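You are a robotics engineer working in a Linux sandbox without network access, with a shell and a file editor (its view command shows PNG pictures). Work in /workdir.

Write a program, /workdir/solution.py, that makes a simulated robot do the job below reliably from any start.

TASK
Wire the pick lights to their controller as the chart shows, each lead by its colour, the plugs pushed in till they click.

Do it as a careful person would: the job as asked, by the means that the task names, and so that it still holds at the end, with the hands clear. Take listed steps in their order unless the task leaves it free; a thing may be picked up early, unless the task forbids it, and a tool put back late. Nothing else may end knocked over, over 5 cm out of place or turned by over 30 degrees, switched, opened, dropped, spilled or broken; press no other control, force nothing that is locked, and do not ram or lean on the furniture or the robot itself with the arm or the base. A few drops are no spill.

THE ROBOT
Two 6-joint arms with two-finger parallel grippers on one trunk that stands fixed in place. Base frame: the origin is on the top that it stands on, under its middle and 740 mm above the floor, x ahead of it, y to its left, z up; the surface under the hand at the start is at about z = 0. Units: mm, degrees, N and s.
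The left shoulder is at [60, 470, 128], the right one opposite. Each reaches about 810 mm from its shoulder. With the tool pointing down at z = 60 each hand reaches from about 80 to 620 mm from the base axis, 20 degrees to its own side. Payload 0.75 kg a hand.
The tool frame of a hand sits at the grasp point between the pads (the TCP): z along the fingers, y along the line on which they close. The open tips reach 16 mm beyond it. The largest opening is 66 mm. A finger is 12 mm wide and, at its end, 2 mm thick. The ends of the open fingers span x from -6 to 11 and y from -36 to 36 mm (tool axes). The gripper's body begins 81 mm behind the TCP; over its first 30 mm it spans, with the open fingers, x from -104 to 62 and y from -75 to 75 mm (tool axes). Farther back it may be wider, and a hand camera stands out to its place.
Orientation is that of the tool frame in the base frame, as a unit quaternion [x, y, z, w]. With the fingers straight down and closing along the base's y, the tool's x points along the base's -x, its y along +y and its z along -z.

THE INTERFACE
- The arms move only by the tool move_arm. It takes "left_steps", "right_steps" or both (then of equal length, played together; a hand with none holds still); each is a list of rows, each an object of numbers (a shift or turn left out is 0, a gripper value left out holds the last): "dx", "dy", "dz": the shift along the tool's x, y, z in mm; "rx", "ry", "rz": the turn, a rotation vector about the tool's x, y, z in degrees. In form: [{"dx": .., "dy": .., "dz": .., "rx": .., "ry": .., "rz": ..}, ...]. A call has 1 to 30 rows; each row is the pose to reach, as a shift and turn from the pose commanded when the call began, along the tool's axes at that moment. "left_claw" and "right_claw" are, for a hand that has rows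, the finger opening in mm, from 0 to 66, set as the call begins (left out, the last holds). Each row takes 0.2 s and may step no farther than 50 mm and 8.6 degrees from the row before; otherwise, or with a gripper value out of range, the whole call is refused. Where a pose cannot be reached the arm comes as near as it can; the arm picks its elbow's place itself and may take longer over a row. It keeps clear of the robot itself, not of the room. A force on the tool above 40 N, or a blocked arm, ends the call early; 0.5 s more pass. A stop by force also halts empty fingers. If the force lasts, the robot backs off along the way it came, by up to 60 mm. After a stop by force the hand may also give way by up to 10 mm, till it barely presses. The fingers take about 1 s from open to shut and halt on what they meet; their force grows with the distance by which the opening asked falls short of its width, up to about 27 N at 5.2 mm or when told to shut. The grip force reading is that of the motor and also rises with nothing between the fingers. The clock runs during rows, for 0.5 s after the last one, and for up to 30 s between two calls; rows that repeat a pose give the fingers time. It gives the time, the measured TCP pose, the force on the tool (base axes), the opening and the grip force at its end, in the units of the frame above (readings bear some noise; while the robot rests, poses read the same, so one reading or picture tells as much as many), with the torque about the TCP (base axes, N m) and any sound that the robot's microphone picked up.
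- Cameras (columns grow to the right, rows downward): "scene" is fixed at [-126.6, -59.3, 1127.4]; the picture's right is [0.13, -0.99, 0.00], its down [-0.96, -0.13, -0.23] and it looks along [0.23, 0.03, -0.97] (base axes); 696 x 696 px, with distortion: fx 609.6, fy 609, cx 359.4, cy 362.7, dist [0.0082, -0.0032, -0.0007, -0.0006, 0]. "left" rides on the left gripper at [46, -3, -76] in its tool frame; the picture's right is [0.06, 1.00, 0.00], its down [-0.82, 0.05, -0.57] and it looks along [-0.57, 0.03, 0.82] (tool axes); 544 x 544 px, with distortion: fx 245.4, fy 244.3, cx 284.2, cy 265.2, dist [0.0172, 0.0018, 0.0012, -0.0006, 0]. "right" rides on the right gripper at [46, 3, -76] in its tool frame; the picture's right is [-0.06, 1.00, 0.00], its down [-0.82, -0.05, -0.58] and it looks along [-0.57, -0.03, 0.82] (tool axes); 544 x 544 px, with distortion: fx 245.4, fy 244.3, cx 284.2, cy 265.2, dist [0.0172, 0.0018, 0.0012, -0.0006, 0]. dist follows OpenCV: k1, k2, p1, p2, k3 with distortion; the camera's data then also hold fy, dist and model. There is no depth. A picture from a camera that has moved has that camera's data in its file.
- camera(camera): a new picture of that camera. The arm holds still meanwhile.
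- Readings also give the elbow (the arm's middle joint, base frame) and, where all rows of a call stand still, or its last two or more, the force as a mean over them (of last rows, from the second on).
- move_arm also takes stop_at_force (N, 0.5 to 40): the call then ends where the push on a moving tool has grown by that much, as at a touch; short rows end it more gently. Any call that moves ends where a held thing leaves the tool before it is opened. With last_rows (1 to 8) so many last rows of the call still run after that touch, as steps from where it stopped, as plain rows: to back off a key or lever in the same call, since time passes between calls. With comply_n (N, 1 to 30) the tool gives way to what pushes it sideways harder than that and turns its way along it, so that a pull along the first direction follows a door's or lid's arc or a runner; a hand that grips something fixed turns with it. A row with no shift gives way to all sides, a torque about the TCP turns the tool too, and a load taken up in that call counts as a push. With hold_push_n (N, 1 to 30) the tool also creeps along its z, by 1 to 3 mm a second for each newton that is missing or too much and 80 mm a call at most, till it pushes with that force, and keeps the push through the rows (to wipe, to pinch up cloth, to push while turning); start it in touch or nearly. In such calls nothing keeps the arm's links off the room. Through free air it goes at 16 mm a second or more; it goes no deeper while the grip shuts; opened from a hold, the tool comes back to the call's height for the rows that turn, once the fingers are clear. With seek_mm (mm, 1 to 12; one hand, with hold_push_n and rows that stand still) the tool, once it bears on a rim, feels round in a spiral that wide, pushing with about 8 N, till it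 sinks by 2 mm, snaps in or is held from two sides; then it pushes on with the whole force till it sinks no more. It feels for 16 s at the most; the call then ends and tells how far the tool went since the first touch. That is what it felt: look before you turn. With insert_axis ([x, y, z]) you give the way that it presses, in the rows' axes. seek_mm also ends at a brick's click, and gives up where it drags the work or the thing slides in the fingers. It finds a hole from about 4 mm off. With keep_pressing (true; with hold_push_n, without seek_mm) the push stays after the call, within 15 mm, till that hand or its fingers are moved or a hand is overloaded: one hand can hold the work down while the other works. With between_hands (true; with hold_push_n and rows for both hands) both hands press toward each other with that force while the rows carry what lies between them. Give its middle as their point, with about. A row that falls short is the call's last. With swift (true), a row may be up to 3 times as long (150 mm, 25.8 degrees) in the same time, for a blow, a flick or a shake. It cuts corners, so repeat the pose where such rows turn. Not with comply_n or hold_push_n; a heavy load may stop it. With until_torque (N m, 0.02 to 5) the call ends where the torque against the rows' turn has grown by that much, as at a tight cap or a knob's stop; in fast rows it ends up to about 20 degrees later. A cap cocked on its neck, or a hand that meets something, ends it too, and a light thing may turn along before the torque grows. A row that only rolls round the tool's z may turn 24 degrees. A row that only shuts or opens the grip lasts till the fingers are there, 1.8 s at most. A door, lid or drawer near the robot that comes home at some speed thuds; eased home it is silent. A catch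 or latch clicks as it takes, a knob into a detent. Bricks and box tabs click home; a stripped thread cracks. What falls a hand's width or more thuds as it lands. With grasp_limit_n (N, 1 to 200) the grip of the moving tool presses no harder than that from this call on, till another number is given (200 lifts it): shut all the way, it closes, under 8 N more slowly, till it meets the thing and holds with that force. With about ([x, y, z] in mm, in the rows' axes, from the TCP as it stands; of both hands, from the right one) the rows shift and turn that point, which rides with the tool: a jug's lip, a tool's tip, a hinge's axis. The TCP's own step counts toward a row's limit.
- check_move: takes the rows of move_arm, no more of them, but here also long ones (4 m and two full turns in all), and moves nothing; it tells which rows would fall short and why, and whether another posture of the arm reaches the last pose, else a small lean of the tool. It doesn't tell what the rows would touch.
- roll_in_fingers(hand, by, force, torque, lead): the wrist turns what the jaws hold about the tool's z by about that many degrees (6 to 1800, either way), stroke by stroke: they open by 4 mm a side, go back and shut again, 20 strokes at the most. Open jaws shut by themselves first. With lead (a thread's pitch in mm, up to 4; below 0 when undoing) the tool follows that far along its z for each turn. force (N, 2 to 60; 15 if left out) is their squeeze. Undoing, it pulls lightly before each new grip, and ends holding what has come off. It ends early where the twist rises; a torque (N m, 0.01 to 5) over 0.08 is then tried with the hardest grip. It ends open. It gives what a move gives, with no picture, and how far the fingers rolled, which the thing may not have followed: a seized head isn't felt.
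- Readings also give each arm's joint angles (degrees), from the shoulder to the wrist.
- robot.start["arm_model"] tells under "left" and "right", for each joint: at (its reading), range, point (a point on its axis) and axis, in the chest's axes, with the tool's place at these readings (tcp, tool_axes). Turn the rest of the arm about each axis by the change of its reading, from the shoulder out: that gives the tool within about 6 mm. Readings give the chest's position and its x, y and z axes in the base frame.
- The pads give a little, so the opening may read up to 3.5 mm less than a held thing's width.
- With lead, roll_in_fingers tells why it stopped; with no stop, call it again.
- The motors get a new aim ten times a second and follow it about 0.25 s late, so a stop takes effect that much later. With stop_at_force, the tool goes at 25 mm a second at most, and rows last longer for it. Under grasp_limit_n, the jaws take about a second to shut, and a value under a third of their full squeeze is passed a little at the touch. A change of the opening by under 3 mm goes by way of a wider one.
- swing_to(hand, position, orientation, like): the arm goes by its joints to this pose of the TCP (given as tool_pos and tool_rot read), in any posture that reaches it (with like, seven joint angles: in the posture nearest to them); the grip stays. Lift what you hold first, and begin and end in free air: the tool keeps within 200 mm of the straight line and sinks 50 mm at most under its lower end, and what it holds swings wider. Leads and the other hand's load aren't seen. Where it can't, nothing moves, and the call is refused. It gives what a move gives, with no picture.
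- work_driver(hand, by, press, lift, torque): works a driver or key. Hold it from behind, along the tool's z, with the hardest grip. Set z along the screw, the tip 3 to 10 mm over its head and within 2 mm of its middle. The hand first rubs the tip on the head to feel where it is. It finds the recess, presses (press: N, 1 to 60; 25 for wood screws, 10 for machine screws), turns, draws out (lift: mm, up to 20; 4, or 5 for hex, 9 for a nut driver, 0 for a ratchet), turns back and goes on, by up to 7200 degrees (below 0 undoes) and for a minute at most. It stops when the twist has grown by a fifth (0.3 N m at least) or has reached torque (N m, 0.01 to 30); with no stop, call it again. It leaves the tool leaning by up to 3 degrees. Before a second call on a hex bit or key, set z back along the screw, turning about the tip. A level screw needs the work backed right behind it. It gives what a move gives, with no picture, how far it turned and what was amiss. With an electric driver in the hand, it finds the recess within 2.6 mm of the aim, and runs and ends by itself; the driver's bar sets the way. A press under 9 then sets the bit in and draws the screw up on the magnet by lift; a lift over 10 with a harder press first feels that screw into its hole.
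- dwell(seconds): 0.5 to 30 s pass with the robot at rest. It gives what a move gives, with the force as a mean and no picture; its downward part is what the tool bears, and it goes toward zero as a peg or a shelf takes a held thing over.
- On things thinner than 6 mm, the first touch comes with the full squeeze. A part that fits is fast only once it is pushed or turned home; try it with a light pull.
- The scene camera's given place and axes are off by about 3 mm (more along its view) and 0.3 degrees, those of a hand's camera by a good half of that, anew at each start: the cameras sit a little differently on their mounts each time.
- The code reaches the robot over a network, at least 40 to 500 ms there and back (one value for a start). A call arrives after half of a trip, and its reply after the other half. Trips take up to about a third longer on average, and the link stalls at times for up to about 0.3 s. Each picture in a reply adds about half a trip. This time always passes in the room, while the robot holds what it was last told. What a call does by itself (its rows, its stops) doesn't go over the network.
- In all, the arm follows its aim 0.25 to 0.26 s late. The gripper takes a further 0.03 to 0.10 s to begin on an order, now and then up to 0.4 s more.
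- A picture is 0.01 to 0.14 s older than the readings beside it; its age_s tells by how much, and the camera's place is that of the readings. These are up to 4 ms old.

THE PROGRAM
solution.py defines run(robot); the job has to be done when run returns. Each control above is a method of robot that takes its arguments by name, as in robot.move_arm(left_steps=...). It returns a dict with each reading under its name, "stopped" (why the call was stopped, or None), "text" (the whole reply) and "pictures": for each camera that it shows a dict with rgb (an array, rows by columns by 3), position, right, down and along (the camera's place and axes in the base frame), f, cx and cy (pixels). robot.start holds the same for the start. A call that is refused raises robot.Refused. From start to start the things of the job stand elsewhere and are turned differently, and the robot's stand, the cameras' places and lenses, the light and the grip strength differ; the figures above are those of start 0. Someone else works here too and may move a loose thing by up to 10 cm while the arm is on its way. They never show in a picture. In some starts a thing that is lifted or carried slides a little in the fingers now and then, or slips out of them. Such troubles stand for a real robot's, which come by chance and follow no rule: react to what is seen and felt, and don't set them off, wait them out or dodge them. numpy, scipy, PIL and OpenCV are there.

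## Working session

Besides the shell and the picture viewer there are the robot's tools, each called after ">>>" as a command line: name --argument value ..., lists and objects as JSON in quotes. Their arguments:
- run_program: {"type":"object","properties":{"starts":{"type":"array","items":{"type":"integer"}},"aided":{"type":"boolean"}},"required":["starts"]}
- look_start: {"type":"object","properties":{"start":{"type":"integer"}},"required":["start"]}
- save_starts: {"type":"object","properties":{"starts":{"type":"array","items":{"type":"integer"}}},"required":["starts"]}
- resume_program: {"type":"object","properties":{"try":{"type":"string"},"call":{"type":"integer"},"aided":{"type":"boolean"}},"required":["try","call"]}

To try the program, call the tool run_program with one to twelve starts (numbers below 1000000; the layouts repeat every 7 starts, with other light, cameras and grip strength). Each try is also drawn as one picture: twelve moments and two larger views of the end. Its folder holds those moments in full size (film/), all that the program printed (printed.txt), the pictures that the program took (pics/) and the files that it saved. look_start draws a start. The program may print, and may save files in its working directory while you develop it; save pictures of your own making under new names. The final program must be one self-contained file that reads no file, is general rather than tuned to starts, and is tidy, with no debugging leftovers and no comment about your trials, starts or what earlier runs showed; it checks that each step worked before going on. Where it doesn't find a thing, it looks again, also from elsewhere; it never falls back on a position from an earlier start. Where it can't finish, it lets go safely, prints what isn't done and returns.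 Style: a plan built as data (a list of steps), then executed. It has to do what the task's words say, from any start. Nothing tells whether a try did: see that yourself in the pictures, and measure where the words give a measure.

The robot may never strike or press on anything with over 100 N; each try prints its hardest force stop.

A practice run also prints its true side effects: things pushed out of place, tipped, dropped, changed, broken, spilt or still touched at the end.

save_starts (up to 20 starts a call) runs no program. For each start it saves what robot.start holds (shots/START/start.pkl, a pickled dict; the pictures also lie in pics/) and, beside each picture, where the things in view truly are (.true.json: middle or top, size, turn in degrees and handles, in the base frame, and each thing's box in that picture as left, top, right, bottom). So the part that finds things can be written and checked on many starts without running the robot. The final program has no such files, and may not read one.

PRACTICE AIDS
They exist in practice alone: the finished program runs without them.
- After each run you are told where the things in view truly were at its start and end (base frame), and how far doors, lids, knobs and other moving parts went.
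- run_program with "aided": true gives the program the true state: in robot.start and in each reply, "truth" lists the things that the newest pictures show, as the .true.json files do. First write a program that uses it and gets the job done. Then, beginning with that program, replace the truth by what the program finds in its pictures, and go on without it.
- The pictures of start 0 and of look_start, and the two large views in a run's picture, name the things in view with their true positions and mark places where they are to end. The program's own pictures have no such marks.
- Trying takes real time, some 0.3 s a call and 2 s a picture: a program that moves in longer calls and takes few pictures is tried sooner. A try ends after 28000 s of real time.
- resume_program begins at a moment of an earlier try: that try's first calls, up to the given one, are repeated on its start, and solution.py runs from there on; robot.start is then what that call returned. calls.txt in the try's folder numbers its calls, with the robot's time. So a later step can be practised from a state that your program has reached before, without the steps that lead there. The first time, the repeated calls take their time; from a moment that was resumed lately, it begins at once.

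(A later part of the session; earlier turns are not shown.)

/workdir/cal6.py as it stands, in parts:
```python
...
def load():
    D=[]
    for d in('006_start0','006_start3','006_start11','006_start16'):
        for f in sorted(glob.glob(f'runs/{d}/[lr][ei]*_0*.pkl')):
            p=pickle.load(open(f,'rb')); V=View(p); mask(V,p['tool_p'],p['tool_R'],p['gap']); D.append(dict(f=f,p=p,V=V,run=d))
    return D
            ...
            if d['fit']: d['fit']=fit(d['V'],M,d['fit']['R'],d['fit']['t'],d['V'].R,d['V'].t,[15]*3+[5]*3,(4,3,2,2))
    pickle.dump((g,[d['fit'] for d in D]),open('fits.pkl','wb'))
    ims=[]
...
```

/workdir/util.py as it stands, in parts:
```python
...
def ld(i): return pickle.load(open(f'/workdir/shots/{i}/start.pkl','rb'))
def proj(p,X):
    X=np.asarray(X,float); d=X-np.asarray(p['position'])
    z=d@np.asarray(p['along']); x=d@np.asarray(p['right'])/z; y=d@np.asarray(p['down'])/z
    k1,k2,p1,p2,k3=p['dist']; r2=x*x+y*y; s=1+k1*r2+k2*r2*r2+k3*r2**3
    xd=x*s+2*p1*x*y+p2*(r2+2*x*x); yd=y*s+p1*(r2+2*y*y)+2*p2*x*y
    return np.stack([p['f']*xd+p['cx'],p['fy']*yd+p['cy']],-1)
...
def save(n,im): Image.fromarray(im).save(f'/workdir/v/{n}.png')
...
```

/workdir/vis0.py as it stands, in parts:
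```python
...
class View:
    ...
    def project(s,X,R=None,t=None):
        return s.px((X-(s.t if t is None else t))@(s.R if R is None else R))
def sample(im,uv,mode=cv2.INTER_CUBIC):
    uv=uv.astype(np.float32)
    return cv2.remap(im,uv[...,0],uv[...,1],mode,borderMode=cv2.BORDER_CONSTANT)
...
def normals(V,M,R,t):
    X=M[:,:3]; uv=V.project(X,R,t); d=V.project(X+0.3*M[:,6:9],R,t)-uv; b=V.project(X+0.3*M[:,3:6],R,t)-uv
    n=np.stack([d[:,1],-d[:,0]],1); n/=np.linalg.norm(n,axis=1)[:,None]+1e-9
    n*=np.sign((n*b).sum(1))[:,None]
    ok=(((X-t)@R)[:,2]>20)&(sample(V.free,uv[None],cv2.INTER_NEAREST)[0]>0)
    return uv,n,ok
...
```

View /workdir/v/s.png

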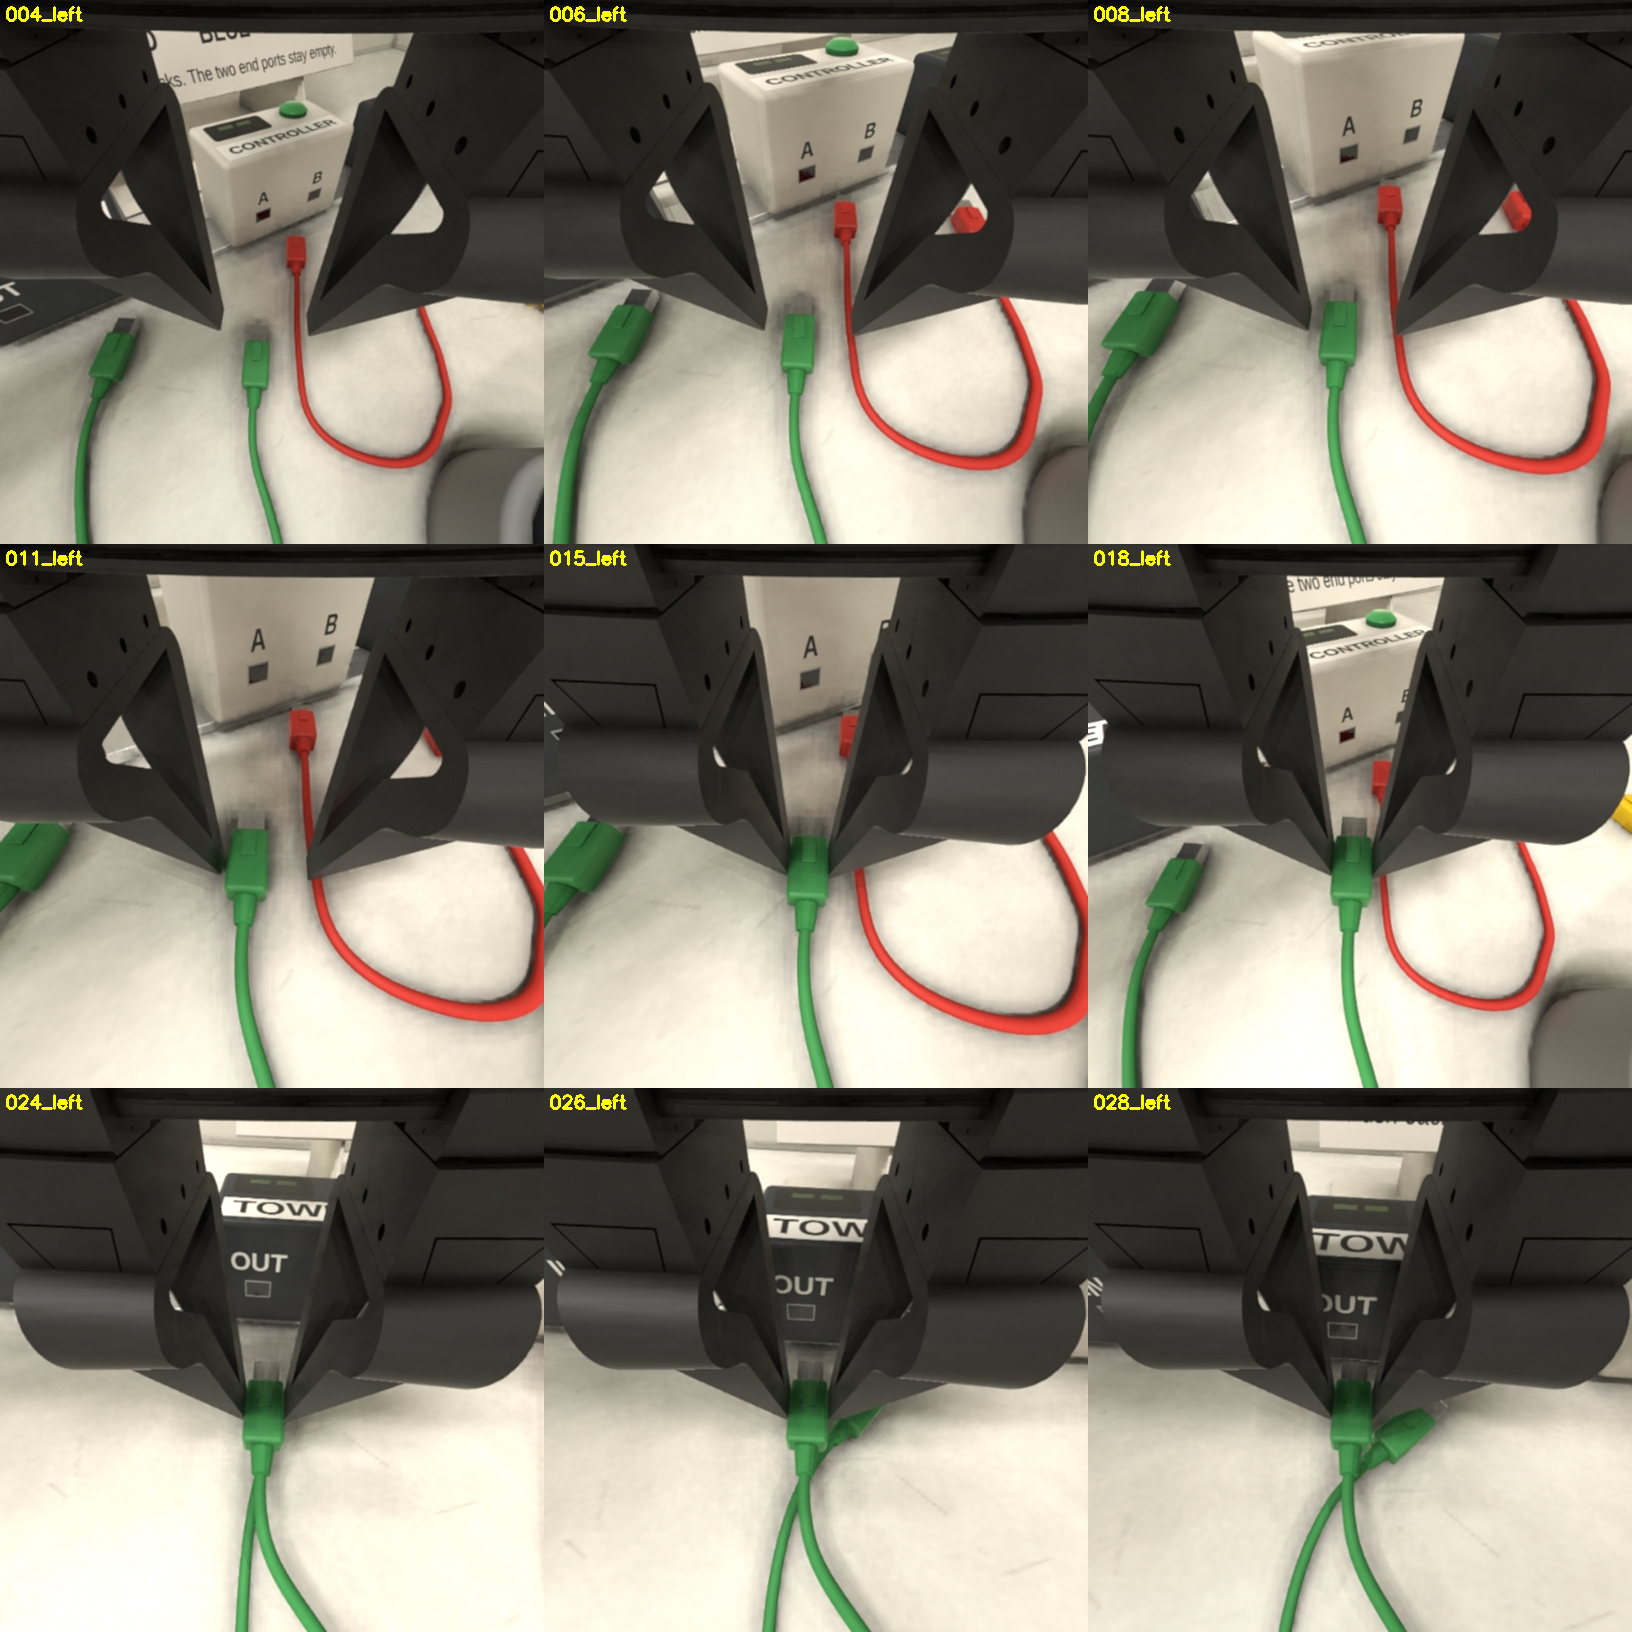

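```bash
cd /workdir && python3 -c "
from util import *
s=json.load(open(glob.glob('shots/0/pics/*scene*.true.json')[0]))
for t in s['things']: print(t)
" | cut -c1-330; cat runs/005_start0/printed.txt | tail -20 | cut -c1-600; sed -n 1,200p cal9.py
```

```text
{'name': 'red lead', 'centre': [108.0, -5.0, 3.0], 'corners': [[189.0, -8.0, 7.0], [94.0, 46.0, 2.0], [59.0, -3.0, 2.0], [137.0, -81.0, 7.0]], 'top_z': 7.0, 'box': [321, 334, 392, 402]}
{'name': 'red plug', 'centre': [208.0, -21.0, 7.0], 'size': [16.0, 13.0, 51.0], 'yaw': -125.0, 'tilt': 90, 'foot_top_z': [0.0, 13.0], 'box': [355, 314, 377, 336]}
{'name': 'red plug', 'centre': [156.0, -95.0, 7.0], 'size': [16.0, 13.0, 51.0], 'yaw': -125.0, 'tilt': 90, 'foot_top_z': [0.0, 13.0], 'box': [390, 344, 411, 367]}
{'name': 'green lead', 'centre': [88.0, 129.0, 3.0], 'corners': [[177.0, 144.0, 7.0], [52.0, 154.0, 2.0], [28.0, 116.0, 2.0], [125.0, 71.0, 7.0]], 'top_z': 7.0, 'box': [260, 330, 311, 410]}
{'name': 'green plug', 'centre': [196.0, 131.0, 7.0], 'size': [16.0, 13.0, 51.0], 'yaw': -125.0, 'tilt': 90, 'foot_top_z': [0.0, 13.0], 'box': [275, 309, 297, 331]}
{'name': 'green plug', 'centre': [145.0, 57.0, 7.0], 'size': [16.0, 13.0, 51.0], 'yaw': -125.0, 'tilt': 90, 'foot_top_z': [0.0, 13.0], 'box': [309, 340, 331, 363]}
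{'name': 'blue lead', 'centre': [-29.0, 234.0, 3.0], 'corners': [[46.0, 265.0, 7.0], [-67.0, 271.0, 2.0], [-68.0, 209.0, 2.0], [28.0, 177.0, 7.0]], 'top_z': 7.0, 'box': [184, 389, 247, 459]}
{'name': 'blue plug', 'centre': [69.0, 261.0, 7.0], 'size': [16.0, 13.0, 51.0], 'yaw': -101.0, 'tilt': 90, 'foot_top_z': [0.0, 13.0], 'box': [200, 364, 215, 390]}
{'name': 'blue plug', 'centre': [51.0, 173.0, 7.0], 'size': [16.0, 13.0, 51.0], 'yaw': -101.0, 'tilt': 90, 'foot_top_z': [0.0, 13.0], 'box': [245, 378, 260, 405]}
{'name': 'yellow lead', 'centre': [-12.0, -167.0, 3.0], 'corners': [[66.0, -143.0, 7.0], [-39.0, -128.0, 2.0], [-63.0, -182.0, 2.0], [41.0, -229.0, 7.0]], 'top_z': 7.0, 'box': [403, 408, 466, 482]}
{'name': 'yellow plug', 'centre': [89.0, -150.0, 7.0], 'size': [16.0, 13.0, 51.0], 'yaw': -106.0, 'tilt': 90, 'foot_top_z': [0.0, 13.0], 'box': [418, 382, 433, 408]}
{'name': 'yellow plug', 'centre': [63.0, -236.0, 7.0], 'size': [16.0, 13.0, 51.0], 'yaw': -106.0, 'tilt': 90, 'foot_top_z': [0.0, 13.0], 'box': [463, 401, 478, 428]}
{'name': 'clip box', 'centre': [180.0, 600.0, 9.0], 'size': [66.0, 36.0, 17.0], 'yaw': -95.0, 'tilt': 0, 'foot_top_z': [0.0, 17.0], 'box': [23, 284, 65, 311]}
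{'name': 'wiring chart', 'centre': [434.0, -16.0, 131.0], 'size': [420.0, 190.0, 262.0], 'yaw': -87.0, 'tilt': 0, 'foot_top_z': [0.0, 262.0], 'box': [254, 107, 515, 271]}
{'name': 'soap box', 'centre': [50.0, 600.0, 9.0], 'size': [64.0, 40.0, 18.0], 'yaw': -86.0, 'tilt': 0, 'foot_top_z': [0.0, 18.0], 'box': [5, 350, 43, 374]}
from cal6 import *
def line(a,b,nb,n,lo=0.,hi=1.):
    a,b=np.array(a,float),np.array(b,float);return np.array([np.r_[a+t*(b-a),nb,(b-a)/np.linalg.norm(b-a),0] for t in np.linspace(lo,hi,n)])
def fmodel(g,gap):
    xa,xb,cx,dx,dy,cy,ty=g; A=[xa,ty,16];B=[xb,ty,16]
    m=np.vstack([line(A,B,[0,-1,0],6,.2,.8),line(B,[cx,cy,-40],[0,-1,0],12,.05,.75),line(A,[dx,dy,-25],[.3,0,1],12,.08,.8)])
    m[:,1]+=gap/2; return np.vstack([m,m*[1,-1,1,1,-1,1,1,-1,1,1]])
cams=[]
def tool(p,P,R):
    V=View(p);V.t=R.T@(V.t-P);V.R=R.T@V.R;return V
for d in('006_start0','006_start3','006_start11','006_start16'):
    for h in('left','right'):
        L=[pickle.load(open(f,'rb')) for f in sorted(glob.glob(f'runs/{d}/{h}_*.pkl'))[::3]]
        cams.append([(tool(p,p['tool_p'],p['tool_R']),p['gap']) for p in L])
cams[0]+=[(tool(p,p['tool_p'],p['tool_R']),p['gap']) for p in [pickle.load(open(f'runs/005_start0/left_00{i}.pkl','rb')) for i in(0,1,2)]]
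for i in range(1,20):
    if i in(3,11,16): continue
    s=ld(i)
    for h in('left','right'): cams.append([(tool(s['pictures'][h],np.array(s[h+'_tool_pos']),Rot.from_quat(s[h+'_tool_rot']).as_matrix()),s[h+'_finger_gap'])])
g=np.array([8,-2,-26,16,22.,4,0]);T=np.zeros((len(cams),3))
def co(V,M):
    g=cv2.GaussianBlur(16*np.sqrt(V.gray**(1/GAMMA)+.016),(0,0),1.5); gx=cv2.Sobel(g,-1,1,0)/8; gy=cv2.Sobel(g,-1,0,1)/8
    o=np.arange(-7,7.1,1.);S=np.stack(np.meshgrid(o,o,o),-1).reshape(-1,3);uv,n,ok=normals(V,M,V.R,V.t)
    P=V.project(M[None,:,:3]-S[:,None]);return S[np.clip(sample(gx,P,1)*n[:,0]+sample(gy,P,1)*n[:,1],-.3,1).mean(1).argmax()]
for reach in(8,6,4,3,-4,3,2,2,2):
    if reach in(8,-4): T=np.array([co(c[0][0],fmodel(g,c[0][1])) for c in cams]);reach=abs(reach)
    rows=[];rhs=[];med=[]
    for i,c in enumerate(cams):
        for V,gap in c:
            M=fmodel(g,gap);tg,n,ok,w=measure(V,M,V.R,V.t+T[i],reach)
            f=lambda x:((V.project(fmodel(g+x[:7],gap)[ok,:3],V.R,V.t+T[i]+x[7:])-tg[ok])*n[ok]).sum(1)
            r=f(np.zeros(10));J=np.stack([(f(e*1e-3)-r)/1e-3 for e in np.eye(10)],1);W=1/np.sqrt(1+(r/(.25*reach))**2)/.4
            A=np.zeros((len(r),7+T.size));A[:,:7]=J[:,:7];A[:,7+3*i:10+3*i]=J[:,7:];rows.append(A*W[:,None]);rhs.append(r*W);med.append(np.median(abs(r)))
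    rows.append(np.c_[np.zeros((3,7)),np.tile(np.eye(3),len(T))]);rhs.append(T.sum(0))
    rows.append(np.eye(7+T.size)[7:]/2);rhs.append(T.ravel()/2)
    x=-np.linalg.lstsq(np.vstack(rows),np.concatenate(rhs),rcond=None)[0];g+=x[:7];T+=x[7:].reshape(-1,3)
print(g,np.percentile(med,[50,90,100]));print(T[:8].T);print(T.mean(0),T.std(0))
pickle.dump(T[:8],open('camoff.pkl','wb'))
ims=[]
for i,k in((0,0),(0,-1),(3,2),(20,0)):
    V,gap=cams[i][k];im=cv2.resize(V.rgb,None,fx=2,fy=2)
    for u in V.project(fmodel(g,gap)[:,:3],V.R,V.t+T[i]): cv2.circle(im,tuple((u*2+.5).round().astype(int)),1,(255,0,0),-1)
    ims.append(im[::-1,::-1][250:720,100:1000])
save('s',np.vstack([np.hstack(ims[:2]),np.hstack(ims[2:])]))
```

```bash
cd /workdir && python3 -c "
from util import *
ims=[]
for f,c in (('011',(272+25,544-320)),('015',(544-262,544-330)),('018',(544-262,544-330)),('028',(544-262,544-330))):
    im=np.array(Image.open(f'runs/005_start0/pics/{f}_left.png').convert('RGB'))
    x,y=c; ims.append(cv2.resize(im[y-80:y+80,x-60:x+60][::-1,::-1],None,fx=4,fy=4,interpolation=cv2.INTER_CUBIC))
save('s',np.hstack(ims))
"
```

```text
(no output)
```

View /workdir/v/s.png

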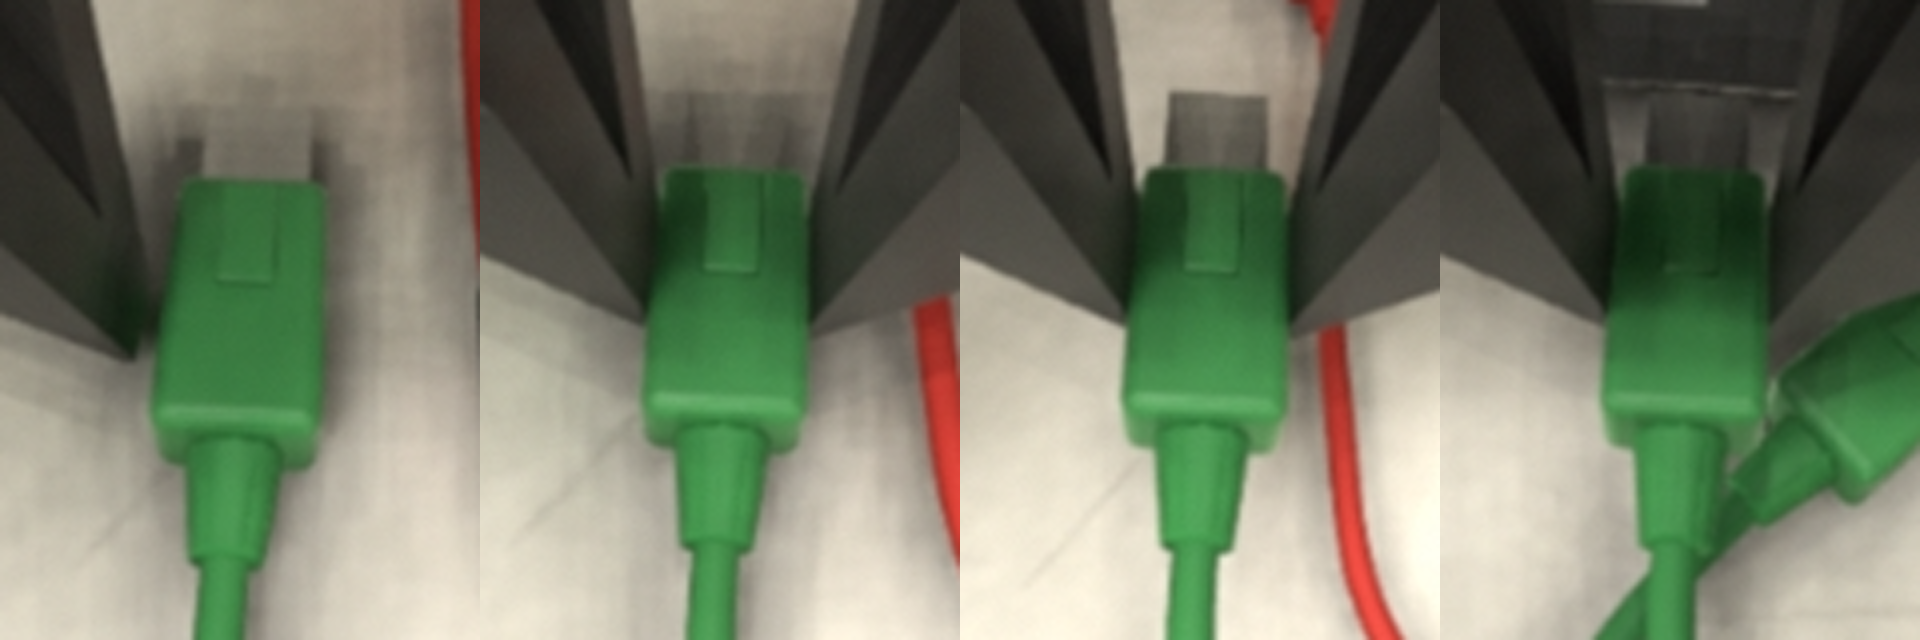

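```bash
cd /workdir && cat > col1.py <<'E'
from util import *
np.set_printoptions(precision=2,suppress=True,linewidth=200)
cams=pickle.load(open('cams.pkl','rb')); print(type(cams),len(cams), type(cams[0]), list(cams[0].keys()) if isinstance(cams[0],dict) else '')
def wb(rgb):
    f=rgb.reshape(-1,3).astype(np.float32); m=f.max(1); b=f[(m>np.percentile(m,50))&(m<253)]
    w=np.median(b/b.mean(1)[:,None],0); return w,np.median(b.mean(1))
for i in range(20):
    p=dict(ld(i)['pictures']['scene']); 
    try: p.update({k:v for k,v in cams[i].items() if k!='rgb'})
    except Exception as e: print(e)
    T=json.load(open(glob.glob(f'shots/{i}/pics/*scene*.true.json')[0]))['things']
    w,l=wb(p['rgb']); h=cv2.cvtColor(p['rgb'].astype(np.float32)/w/255,cv2.COLOR_RGB2HSV); o=[]
    for c in('red','yellow','green','blue'):
        best=None
        for t in T:
            if t['name']==c+' plug':
                u=proj(p,np.array(t['centre'])+[0,0,4]).round().astype(int); a=h[u[1]-1:u[1]+2,u[0]-1:u[0]+2].reshape(-1,3); a=a[a[:,1].argmax()]
                if best is None or a[1]>best[1]: best=a
        o.append(f'{best[0]:4.0f} {best[1]:.2f} {best[2]:.2f}')
    u=proj(p,[277,114,78]).round().astype(int);a=h[u[1],u[0]];u=proj(p,[277,-56,89]).round().astype(int);b=h[u[1],u[0]]
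    print(i,w,int(l),' | '.join(o),'| btn',a,b)
E
python3 col1.py; cat lay.py
```

```text
<class 'list'> 20 <class 'dict'> ['position', 'right', 'down', 'along', 'f', 'cx', 'cy', 'fy', 'dist', 'model', 'age_s', 'rgb']
0 [1.05 1.01 0.94] 159    1 0.68 0.59 |   46 0.80 0.67 |  133 0.54 0.42 |  221 0.65 0.65 | btn [32.68  0.79  0.72] [133.62   0.53   0.45]
1 [1.07 1.01 0.92] 154    2 0.72 0.54 |   48 0.86 0.64 |  135 0.52 0.48 |  221 0.71 0.61 | btn [33.37  0.79  0.73] [133.73   0.53   0.46]
2 [1.03 1.01 0.96] 187    1 0.68 0.73 |   47 0.78 0.78 |  134 0.54 0.55 |  219 0.71 0.61 | btn [32.26  0.76  0.74] [135.83   0.51   0.57]
3 [1.07 1.   0.92] 164    2 0.77 0.53 |   47 0.86 0.63 |  134 0.55 0.43 |  221 0.71 0.61 | btn [31.99  0.79  0.64] [134.24   0.52   0.49]
4 [1.02 1.02 0.96] 177    1 0.66 0.72 |   47 0.76 0.79 |  135 0.52 0.56 |  221 0.61 0.64 | btn [32.35  0.77  0.72] [135.5    0.51   0.54]
5 [1.02 1.02 0.96] 157    1 0.69 0.57 |   47 0.89 0.60 |  134 0.51 0.46 |  220 0.65 0.62 | btn [33.4   0.81  0.67] [134.99   0.54   0.45]
6 [1.04 1.01 0.94] 183    2 0.71 0.68 |   48 0.85 0.77 |  134 0.56 0.54 |  220 0.73 0.73 | btn [33.63  0.78  0.77] [135.21   0.54   0.53]
7 [1.03 1.01 0.96] 173    1 0.66 0.62 |   46 0.75 0.70 |  134 0.51 0.49 |  220 0.68 0.65 | btn [33.53  0.81  0.76] [134.96   0.52   0.49]
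8 [1.04 1.01 0.95] 132    2 0.77 0.45 |   47 0.89 0.55 |  134 0.54 0.41 |  220 0.70 0.58 | btn [33.11  0.82  0.61] [136.12   0.54   0.39]
9 [1.03 1.01 0.95] 158    1 0.72 0.59 |   47 0.86 0.63 |  135 0.54 0.46 |  220 0.71 0.63 | btn [32.91  0.82  0.72] [135.54   0.53   0.46]
10 [1.02 1.01 0.97] 164    1 0.70 0.56 |   47 0.83 0.65 |  135 0.54 0.43 |  220 0.66 0.65 | btn [32.82  0.79  0.72] [135.49   0.53   0.45]
11 [1.04 1.02 0.93] 158    2 0.74 0.59 |   48 0.86 0.68 |  134 0.60 0.47 |  219 0.74 0.70 | btn [34.16  0.83  0.76] [134.62   0.53   0.51]
12 [1.08 1.   0.91] 175    2 0.74 0.67 |   48 0.87 0.72 |  134 0.56 0.54 |  218 0.73 0.76 | btn [34.39  0.81  0.82] [134.32   0.51   0.55]
13 [1.04 1.02 0.94] 186    3 0.71 0.71 |   48 0.83 0.77 |  134 0.55 0.57 |  219 0.70 0.81 | btn [34.36  0.78  0.84] [134.48   0.51   0.56]
14 [0.99 1.01 1.  ] 159    1 0.67 0.63 |   47 0.78 0.73 |  137 0.52 0.46 |  220 0.64 0.73 | btn [32.21  0.78  0.62] [136.61   0.52   0.51]
15 [1.05 1.01 0.93] 163    2 0.71 0.58 |   47 0.83 0.66 |  134 0.49 0.50 |  221 0.70 0.55 | btn [32.83  0.8   0.64] [133.77   0.53   0.48]
16 [1.1 1.  0.9] 179    2 0.72 0.71 |   48 0.86 0.79 |  133 0.53 0.54 |  221 0.69 0.64 | btn [32.9   0.78  0.75] [135.25   0.51   0.58]
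17 [1.04 1.01 0.95] 171    2 0.70 0.60 |   47 0.84 0.68 |  135 0.51 0.50 |  220 0.66 0.71 | btn [33.5   0.81  0.76] [134.34   0.53   0.5 ]
18 [1.03 1.03 0.94] 156    1 0.69 0.58 |   48 0.86 0.59 |  134 0.48 0.49 |  221 0.61 0.70 | btn [33.25  0.81  0.73] [135.6    0.53   0.46]
19 [1.07 1.01 0.92] 180    2 0.76 0.63 |   48 0.89 0.66 |  134 0.55 0.53 |  219 0.73 0.75 | btn [34.57  0.81  0.8 ] [135.87   0.52   0.56]
import pickle, json, numpy as np
for i in range(20):
    d=pickle.load(open(f'shots/{i}/start.pkl','rb'))
    t=json.load(open(f'shots/{i}/pics/000_scene.true.json'))['things']
    p=d['pictures']['scene']
    print(i,'cam',p['position'],p['f'],p['rgb'].shape,'L',d['left_tool_pos'],'R',d['right_tool_pos'],d['chest position'], d['pictures']['left']['f'], d['pictures']['left']['rgb'].shape)
    if i<9:
      for x in t:
        if 'plug' in x['name'] or 'chart' in x['name']: print('    ',x['name'],x['centre'],x['yaw'],x['tilt'],x['size'])
        elif 'lead' not in x['name']: print('    ',x['name'],x['centre'])
```

```bash
cd /workdir && cat > plug0.py <<'E'
from vis0 import *
HUE=dict(red=2,yellow=47,green=134,blue=220,orange=33)
def prep(V):
    f=V.rgb[::3,::3].reshape(-1,3).astype(np.float32); m=f.max(1); b=f[(m>np.percentile(m,60))&(m<253)]
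    if len(b)<200: b=f[(m>np.percentile(m,30))&(m<253)]
    V.white=np.median(b/b.mean(1)[:,None],0)
    x=cv2.GaussianBlur(V.rgb.astype(np.float32)/255/V.white,(0,0),0.7)
    V.hsv=cv2.cvtColor(x,cv2.COLOR_RGB2HSV); V.lin=cv2.GaussianBlur((V.rgb.astype(np.float32)/255)**2.2,(0,0),0.6); V.m={}
def cmask(V,c):
    if c not in V.m:
        h,s,v=np.moveaxis(V.hsv,-1,0); d=np.abs((h-HUE[c]+180)%360-180)
        V.m[c]=((d<dict(red=16,yellow=12,green=28,blue=20)[c])&(s>dict(red=.42,yellow=.5,green=.32,blue=.42)[c])&(s*v>0.06)).astype(np.float32)
    return V.m[c]
def contour(C,g):
    a,b,c,r,r0,r1,L=g; h=np.array([a,b,c])-r; out=[]
    for ax,k in((0,12),(1,7),(2,4)):
        i,j=[q for q in range(3) if q!=ax]; e=np.eye(3)[ax]
        for si in(-1,1):
            for sj in(-1,1):
                P=np.zeros((k,3)); P[:,ax]=np.linspace(-.92,.92,k)*h[ax]; P[:,i]=si*h[i]; P[:,j]=sj*h[j]
                n=np.cross(e,P[0]-C); n/=np.linalg.norm(n)
                if n[i]*si+n[j]*sj<0: n=-n
                out.append(np.c_[P+r*n,np.tile(np.r_[n,e,n[i]*si>=0 and n[j]*sj>=0],(k,1))])
    s=np.linspace(.3,.9,5); P=np.c_[-a-L*s,0*s,0*s]; n=np.cross([1,0,0],-C); n/=np.linalg.norm(n)
    for sg in(-1,1): out.append(np.c_[P+sg*n*(r0+(r1-r0)*s)[:,None],np.tile(np.r_[sg*n,1,0,0,1],(5,1))])
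    return np.vstack(out)
def pmeasure(V,c,M,R,t,reach):
    """R,t camera in plug frame"""
    uv,n,ok=normals(V,M,R,t); ok=(M[:,9]>0)&(uv.min(1)>4)&(uv.max(1)<V.rgb.shape[0]-5)
    off=np.arange(-reach-2.5,reach+2.6,.5); P=uv[:,None]+n[:,None]*off[None,:,None]
    m=sample(cmask(V,c),P,1); G=sample(V.lin,P)
    step=m[:,:-10]-m[:,10:]; gr=np.linalg.norm(G[:,6:-4]-G[:,4:-6],axis=2); off=off[5:-5]
    k=np.argmax(np.where(step>.6,gr*(1-.3*(off/reach)**2),0),1); i=np.arange(len(k)); kk=np.clip(k,1,len(off)-2)
    a,b,c=gr[i,kk-1],gr[i,kk],gr[i,kk+1]; ok&=(k==kk)&(b>=a)&(b>=c)
    d=off[kk]+np.clip(0.25*(a-c)/np.minimum(a-2*b+c,-1e-9),-.5,.5)
    return uv+n*d[:,None],n,ok
E
cat > cal10.py <<'E'
from cal6 import *
from plug0 import *
D=load(); g6,F=pickle.load(open('fits.pkl','rb'))
g=np.array([13,8,6,1.5,4.2,3.2,12.]); obs=[]; plugs={}
for d,f in zip(D,F):
    if not f or f['good']<0.7*f['vis'] or f['good']<70: continue
    V=d['V']; 
    if np.sqrt(np.diag(f['cov']))[3:].max()>0.25: continue
    prep(V); V.R,V.t=f['R'],f['t']
    for t in json.load(open(glob.glob(f"shots/{d['run'][9:]}/pics/*scene*.true.json")[0]))['things']:
        if 'plug' not in t['name']: continue
        X=np.array(t['centre']); Xc=(X-V.t)@V.R
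        if Xc[2]<40 or np.linalg.norm(Xc)>190: continue
        u=V.project(X)
        if u.min()<30 or u.max()>514 or not V.free[int(u[1]),int(u[0])]: continue
        key=(d['run'],t['name'],tuple(X)); plugs.setdefault(key,np.r_[X[:2],6,0,0,t['yaw']+90]); obs.append((V,key,d))
keys=list(plugs); print(len(obs),len(keys))
def cam(V,x):
    Q=Rot.from_euler('xyz',x[3:6],degrees=True).as_matrix(); return Q.T@V.R,Q.T@(V.t-x[:3])
Xs=np.array([plugs[k] for k in keys]); X0=Xs.copy(); E=np.zeros((len(obs),3)); ng=len(g)+1; bias=0
for reach in(6,6,4,3,2,2,2):
    rows=[];rhs=[];med=[];N=ng+Xs.size+E.size
    for o,(V,key,d) in enumerate(obs):
        i=keys.index(key); R,t=cam(V,Xs[i]+np.r_[E[o],0,0,0]); M=contour(t,g); tg,n,ok=pmeasure(V,key[1][:-5],M,R,t,reach)
        if ok.sum()<15: med.append(9);continue
        def f(x):
            R,t=cam(V,Xs[i]+np.r_[E[o],0,0,0]+x[ng:]); return ((V.project(contour(t,g+x[:ng-1])[ok,:3],R,t)-tg[ok])*n[ok]).sum(1)+bias+x[ng-1]
        r=f(np.zeros(ng+6));J=np.stack([(f(e*1e-4)-r)/1e-4 for e in np.eye(ng+6)],1);W=1/np.sqrt(1+(r/(.25*reach))**2)/.4
        A=np.zeros((len(r),N));A[:,:ng]=J[:,:ng];A[:,ng+6*i:ng+6*i+6]=J[:,ng:];A[:,ng+Xs.size+3*o:ng+Xs.size+3*o+3]=J[:,ng:ng+3];rows.append(A*W[:,None]);rhs.append(r*W);med.append(np.median(abs(r)))
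    sig=np.r_[[2]*6,.01,.5,np.tile([3,3,2,2,3,3],len(keys)),[.3]*E.size]
    rows.append(np.diag(1/sig));rhs.append(np.r_[np.zeros(ng-1),bias,(Xs-X0).ravel(),E.ravel()]/sig)
    A=np.vstack(rows);x=-np.linalg.solve(A.T@A,A.T@np.concatenate(rhs));g+=x[:ng-1];bias+=x[ng-1];Xs+=x[ng:ng+Xs.size].reshape(-1,6);E+=x[ng+Xs.size:].reshape(-1,3)
    print(g,round(bias,2),np.percentile(med,[50,80,90]))
for i,k in enumerate(keys): print(k[0][4:],k[1],sum(o[1]==k for o in obs),Xs[i]-X0[i])
print(E.std(0))
ims=[]
for o,(V,key,d) in list(enumerate(obs))[::max(1,len(obs)//24)][:24]:
    i=keys.index(key); R,t=cam(V,Xs[i]+np.r_[E[o],0,0,0]); M=contour(t,g); tg,n,ok=pmeasure(V,key[1][:-5],M,R,t,2); uv=V.project(M[:,:3],R,t)
    c=V.project(np.zeros(3),R,t).round(); A=np.array([[3,0,150-3*c[0]],[0,3,150-3*c[1]]]); im=cv2.warpAffine(V.rgb,A,(300,300),flags=2)
    for u,k in zip(uv[M[:,9]>0],ok[M[:,9]>0]): cv2.circle(im,tuple((A@np.r_[u,1]).round().astype(int)),1,(255,0,255) if k else (0,0,0),-1)
    ims.append(im[::-1,::-1])
save('s',np.vstack([np.hstack(ims[i:i+6]) for i in(0,6,12,18)]))
E
time python3 cal10.py
```

```text
55 20
[13.29  7.89  6.51  1.57  5.08  3.52 12.  ] -0.07 [1.73 2.96 3.26]
[13.75  7.88  6.55  1.57  4.97  3.39 12.  ] -0.19 [0.39 0.52 0.74]
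[13.76  7.85  6.49  1.54  4.89  3.12 12.  ] -0.08 [0.25 0.34 0.39]
[13.77  7.85  6.52  1.66  4.87  3.05 12.  ] 0.01 [0.2  0.29 0.37]
[13.79  7.86  6.54  1.74  4.84  3.08 12.  ] 0.05 [0.14 0.21 0.24]
[13.79  7.85  6.53  1.75  4.81  3.08 12.  ] 0.08 [0.12 0.17 0.23]
[13.8   7.85  6.52  1.78  4.81  3.06 12.  ] 0.11 [0.12 0.17 0.21]
start0 red plug 3 [-0.84  0.88  1.37  0.57  0.19 -0.17]
start0 green plug 3 [-2.2   0.67  3.02 -1.07  0.76  0.32]
start0 red plug 4 [-1.37  1.34  2.76  0.51  0.37 -0.24]
start3 green plug 1 [-2.27  0.88  2.21 -0.19 -0.17 -0.51]
start3 green plug 6 [-1.96  1.3   2.3   2.11  0.91  0.05]
start3 blue plug 2 [-2.11 -0.4   3.02 -0.43  0.24  0.57]
start3 red plug 6 [-2.18 -0.75  2.26  0.89  0.13 -0.57]
start3 red plug 5 [-1.76 -0.84  2.47 -0.61 -0.23 -0.14]
start3 yellow plug 2 [-1.6   0.77  3.87  1.05 -1.03  0.69]
start11 green plug 1 [-1.96 -0.38  1.91  1.47 -0.06  0.38]
start11 red plug 4 [-1.57 -0.16  2.12  0.69  1.02 -0.11]
start11 red plug 3 [-2.1  -0.39  2.12  1.29 -1.37  1.11]
start11 green plug 1 [-1.81 -0.05  3.35  0.54 -1.96  0.42]
start16 green plug 2 [-1.9   0.89  0.9  -1.98  0.06  0.59]
start16 green plug 4 [-2.42  0.74  2.85  0.18  0.01  0.46]
start16 blue plug 1 [-2.25  0.16  2.53  0.71  1.16  0.92]
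start16 red plug 2 [-1.87  0.05  2.59  0.96  0.74  0.44]
start16 yellow plug 2 [-1.22  0.72  0.93 -0.87 -2.2  -0.45]
start16 yellow plug 2 [-0.95 -0.5  -0.66 -0.24 -0.62  0.68]
start16 red plug 1 [-2.05  0.09  2.18  0.03  0.57 -0.27]
[0.17 0.18 0.16]
real	0m9.791s
user	0m9.351s
sys	0m0.855s
```

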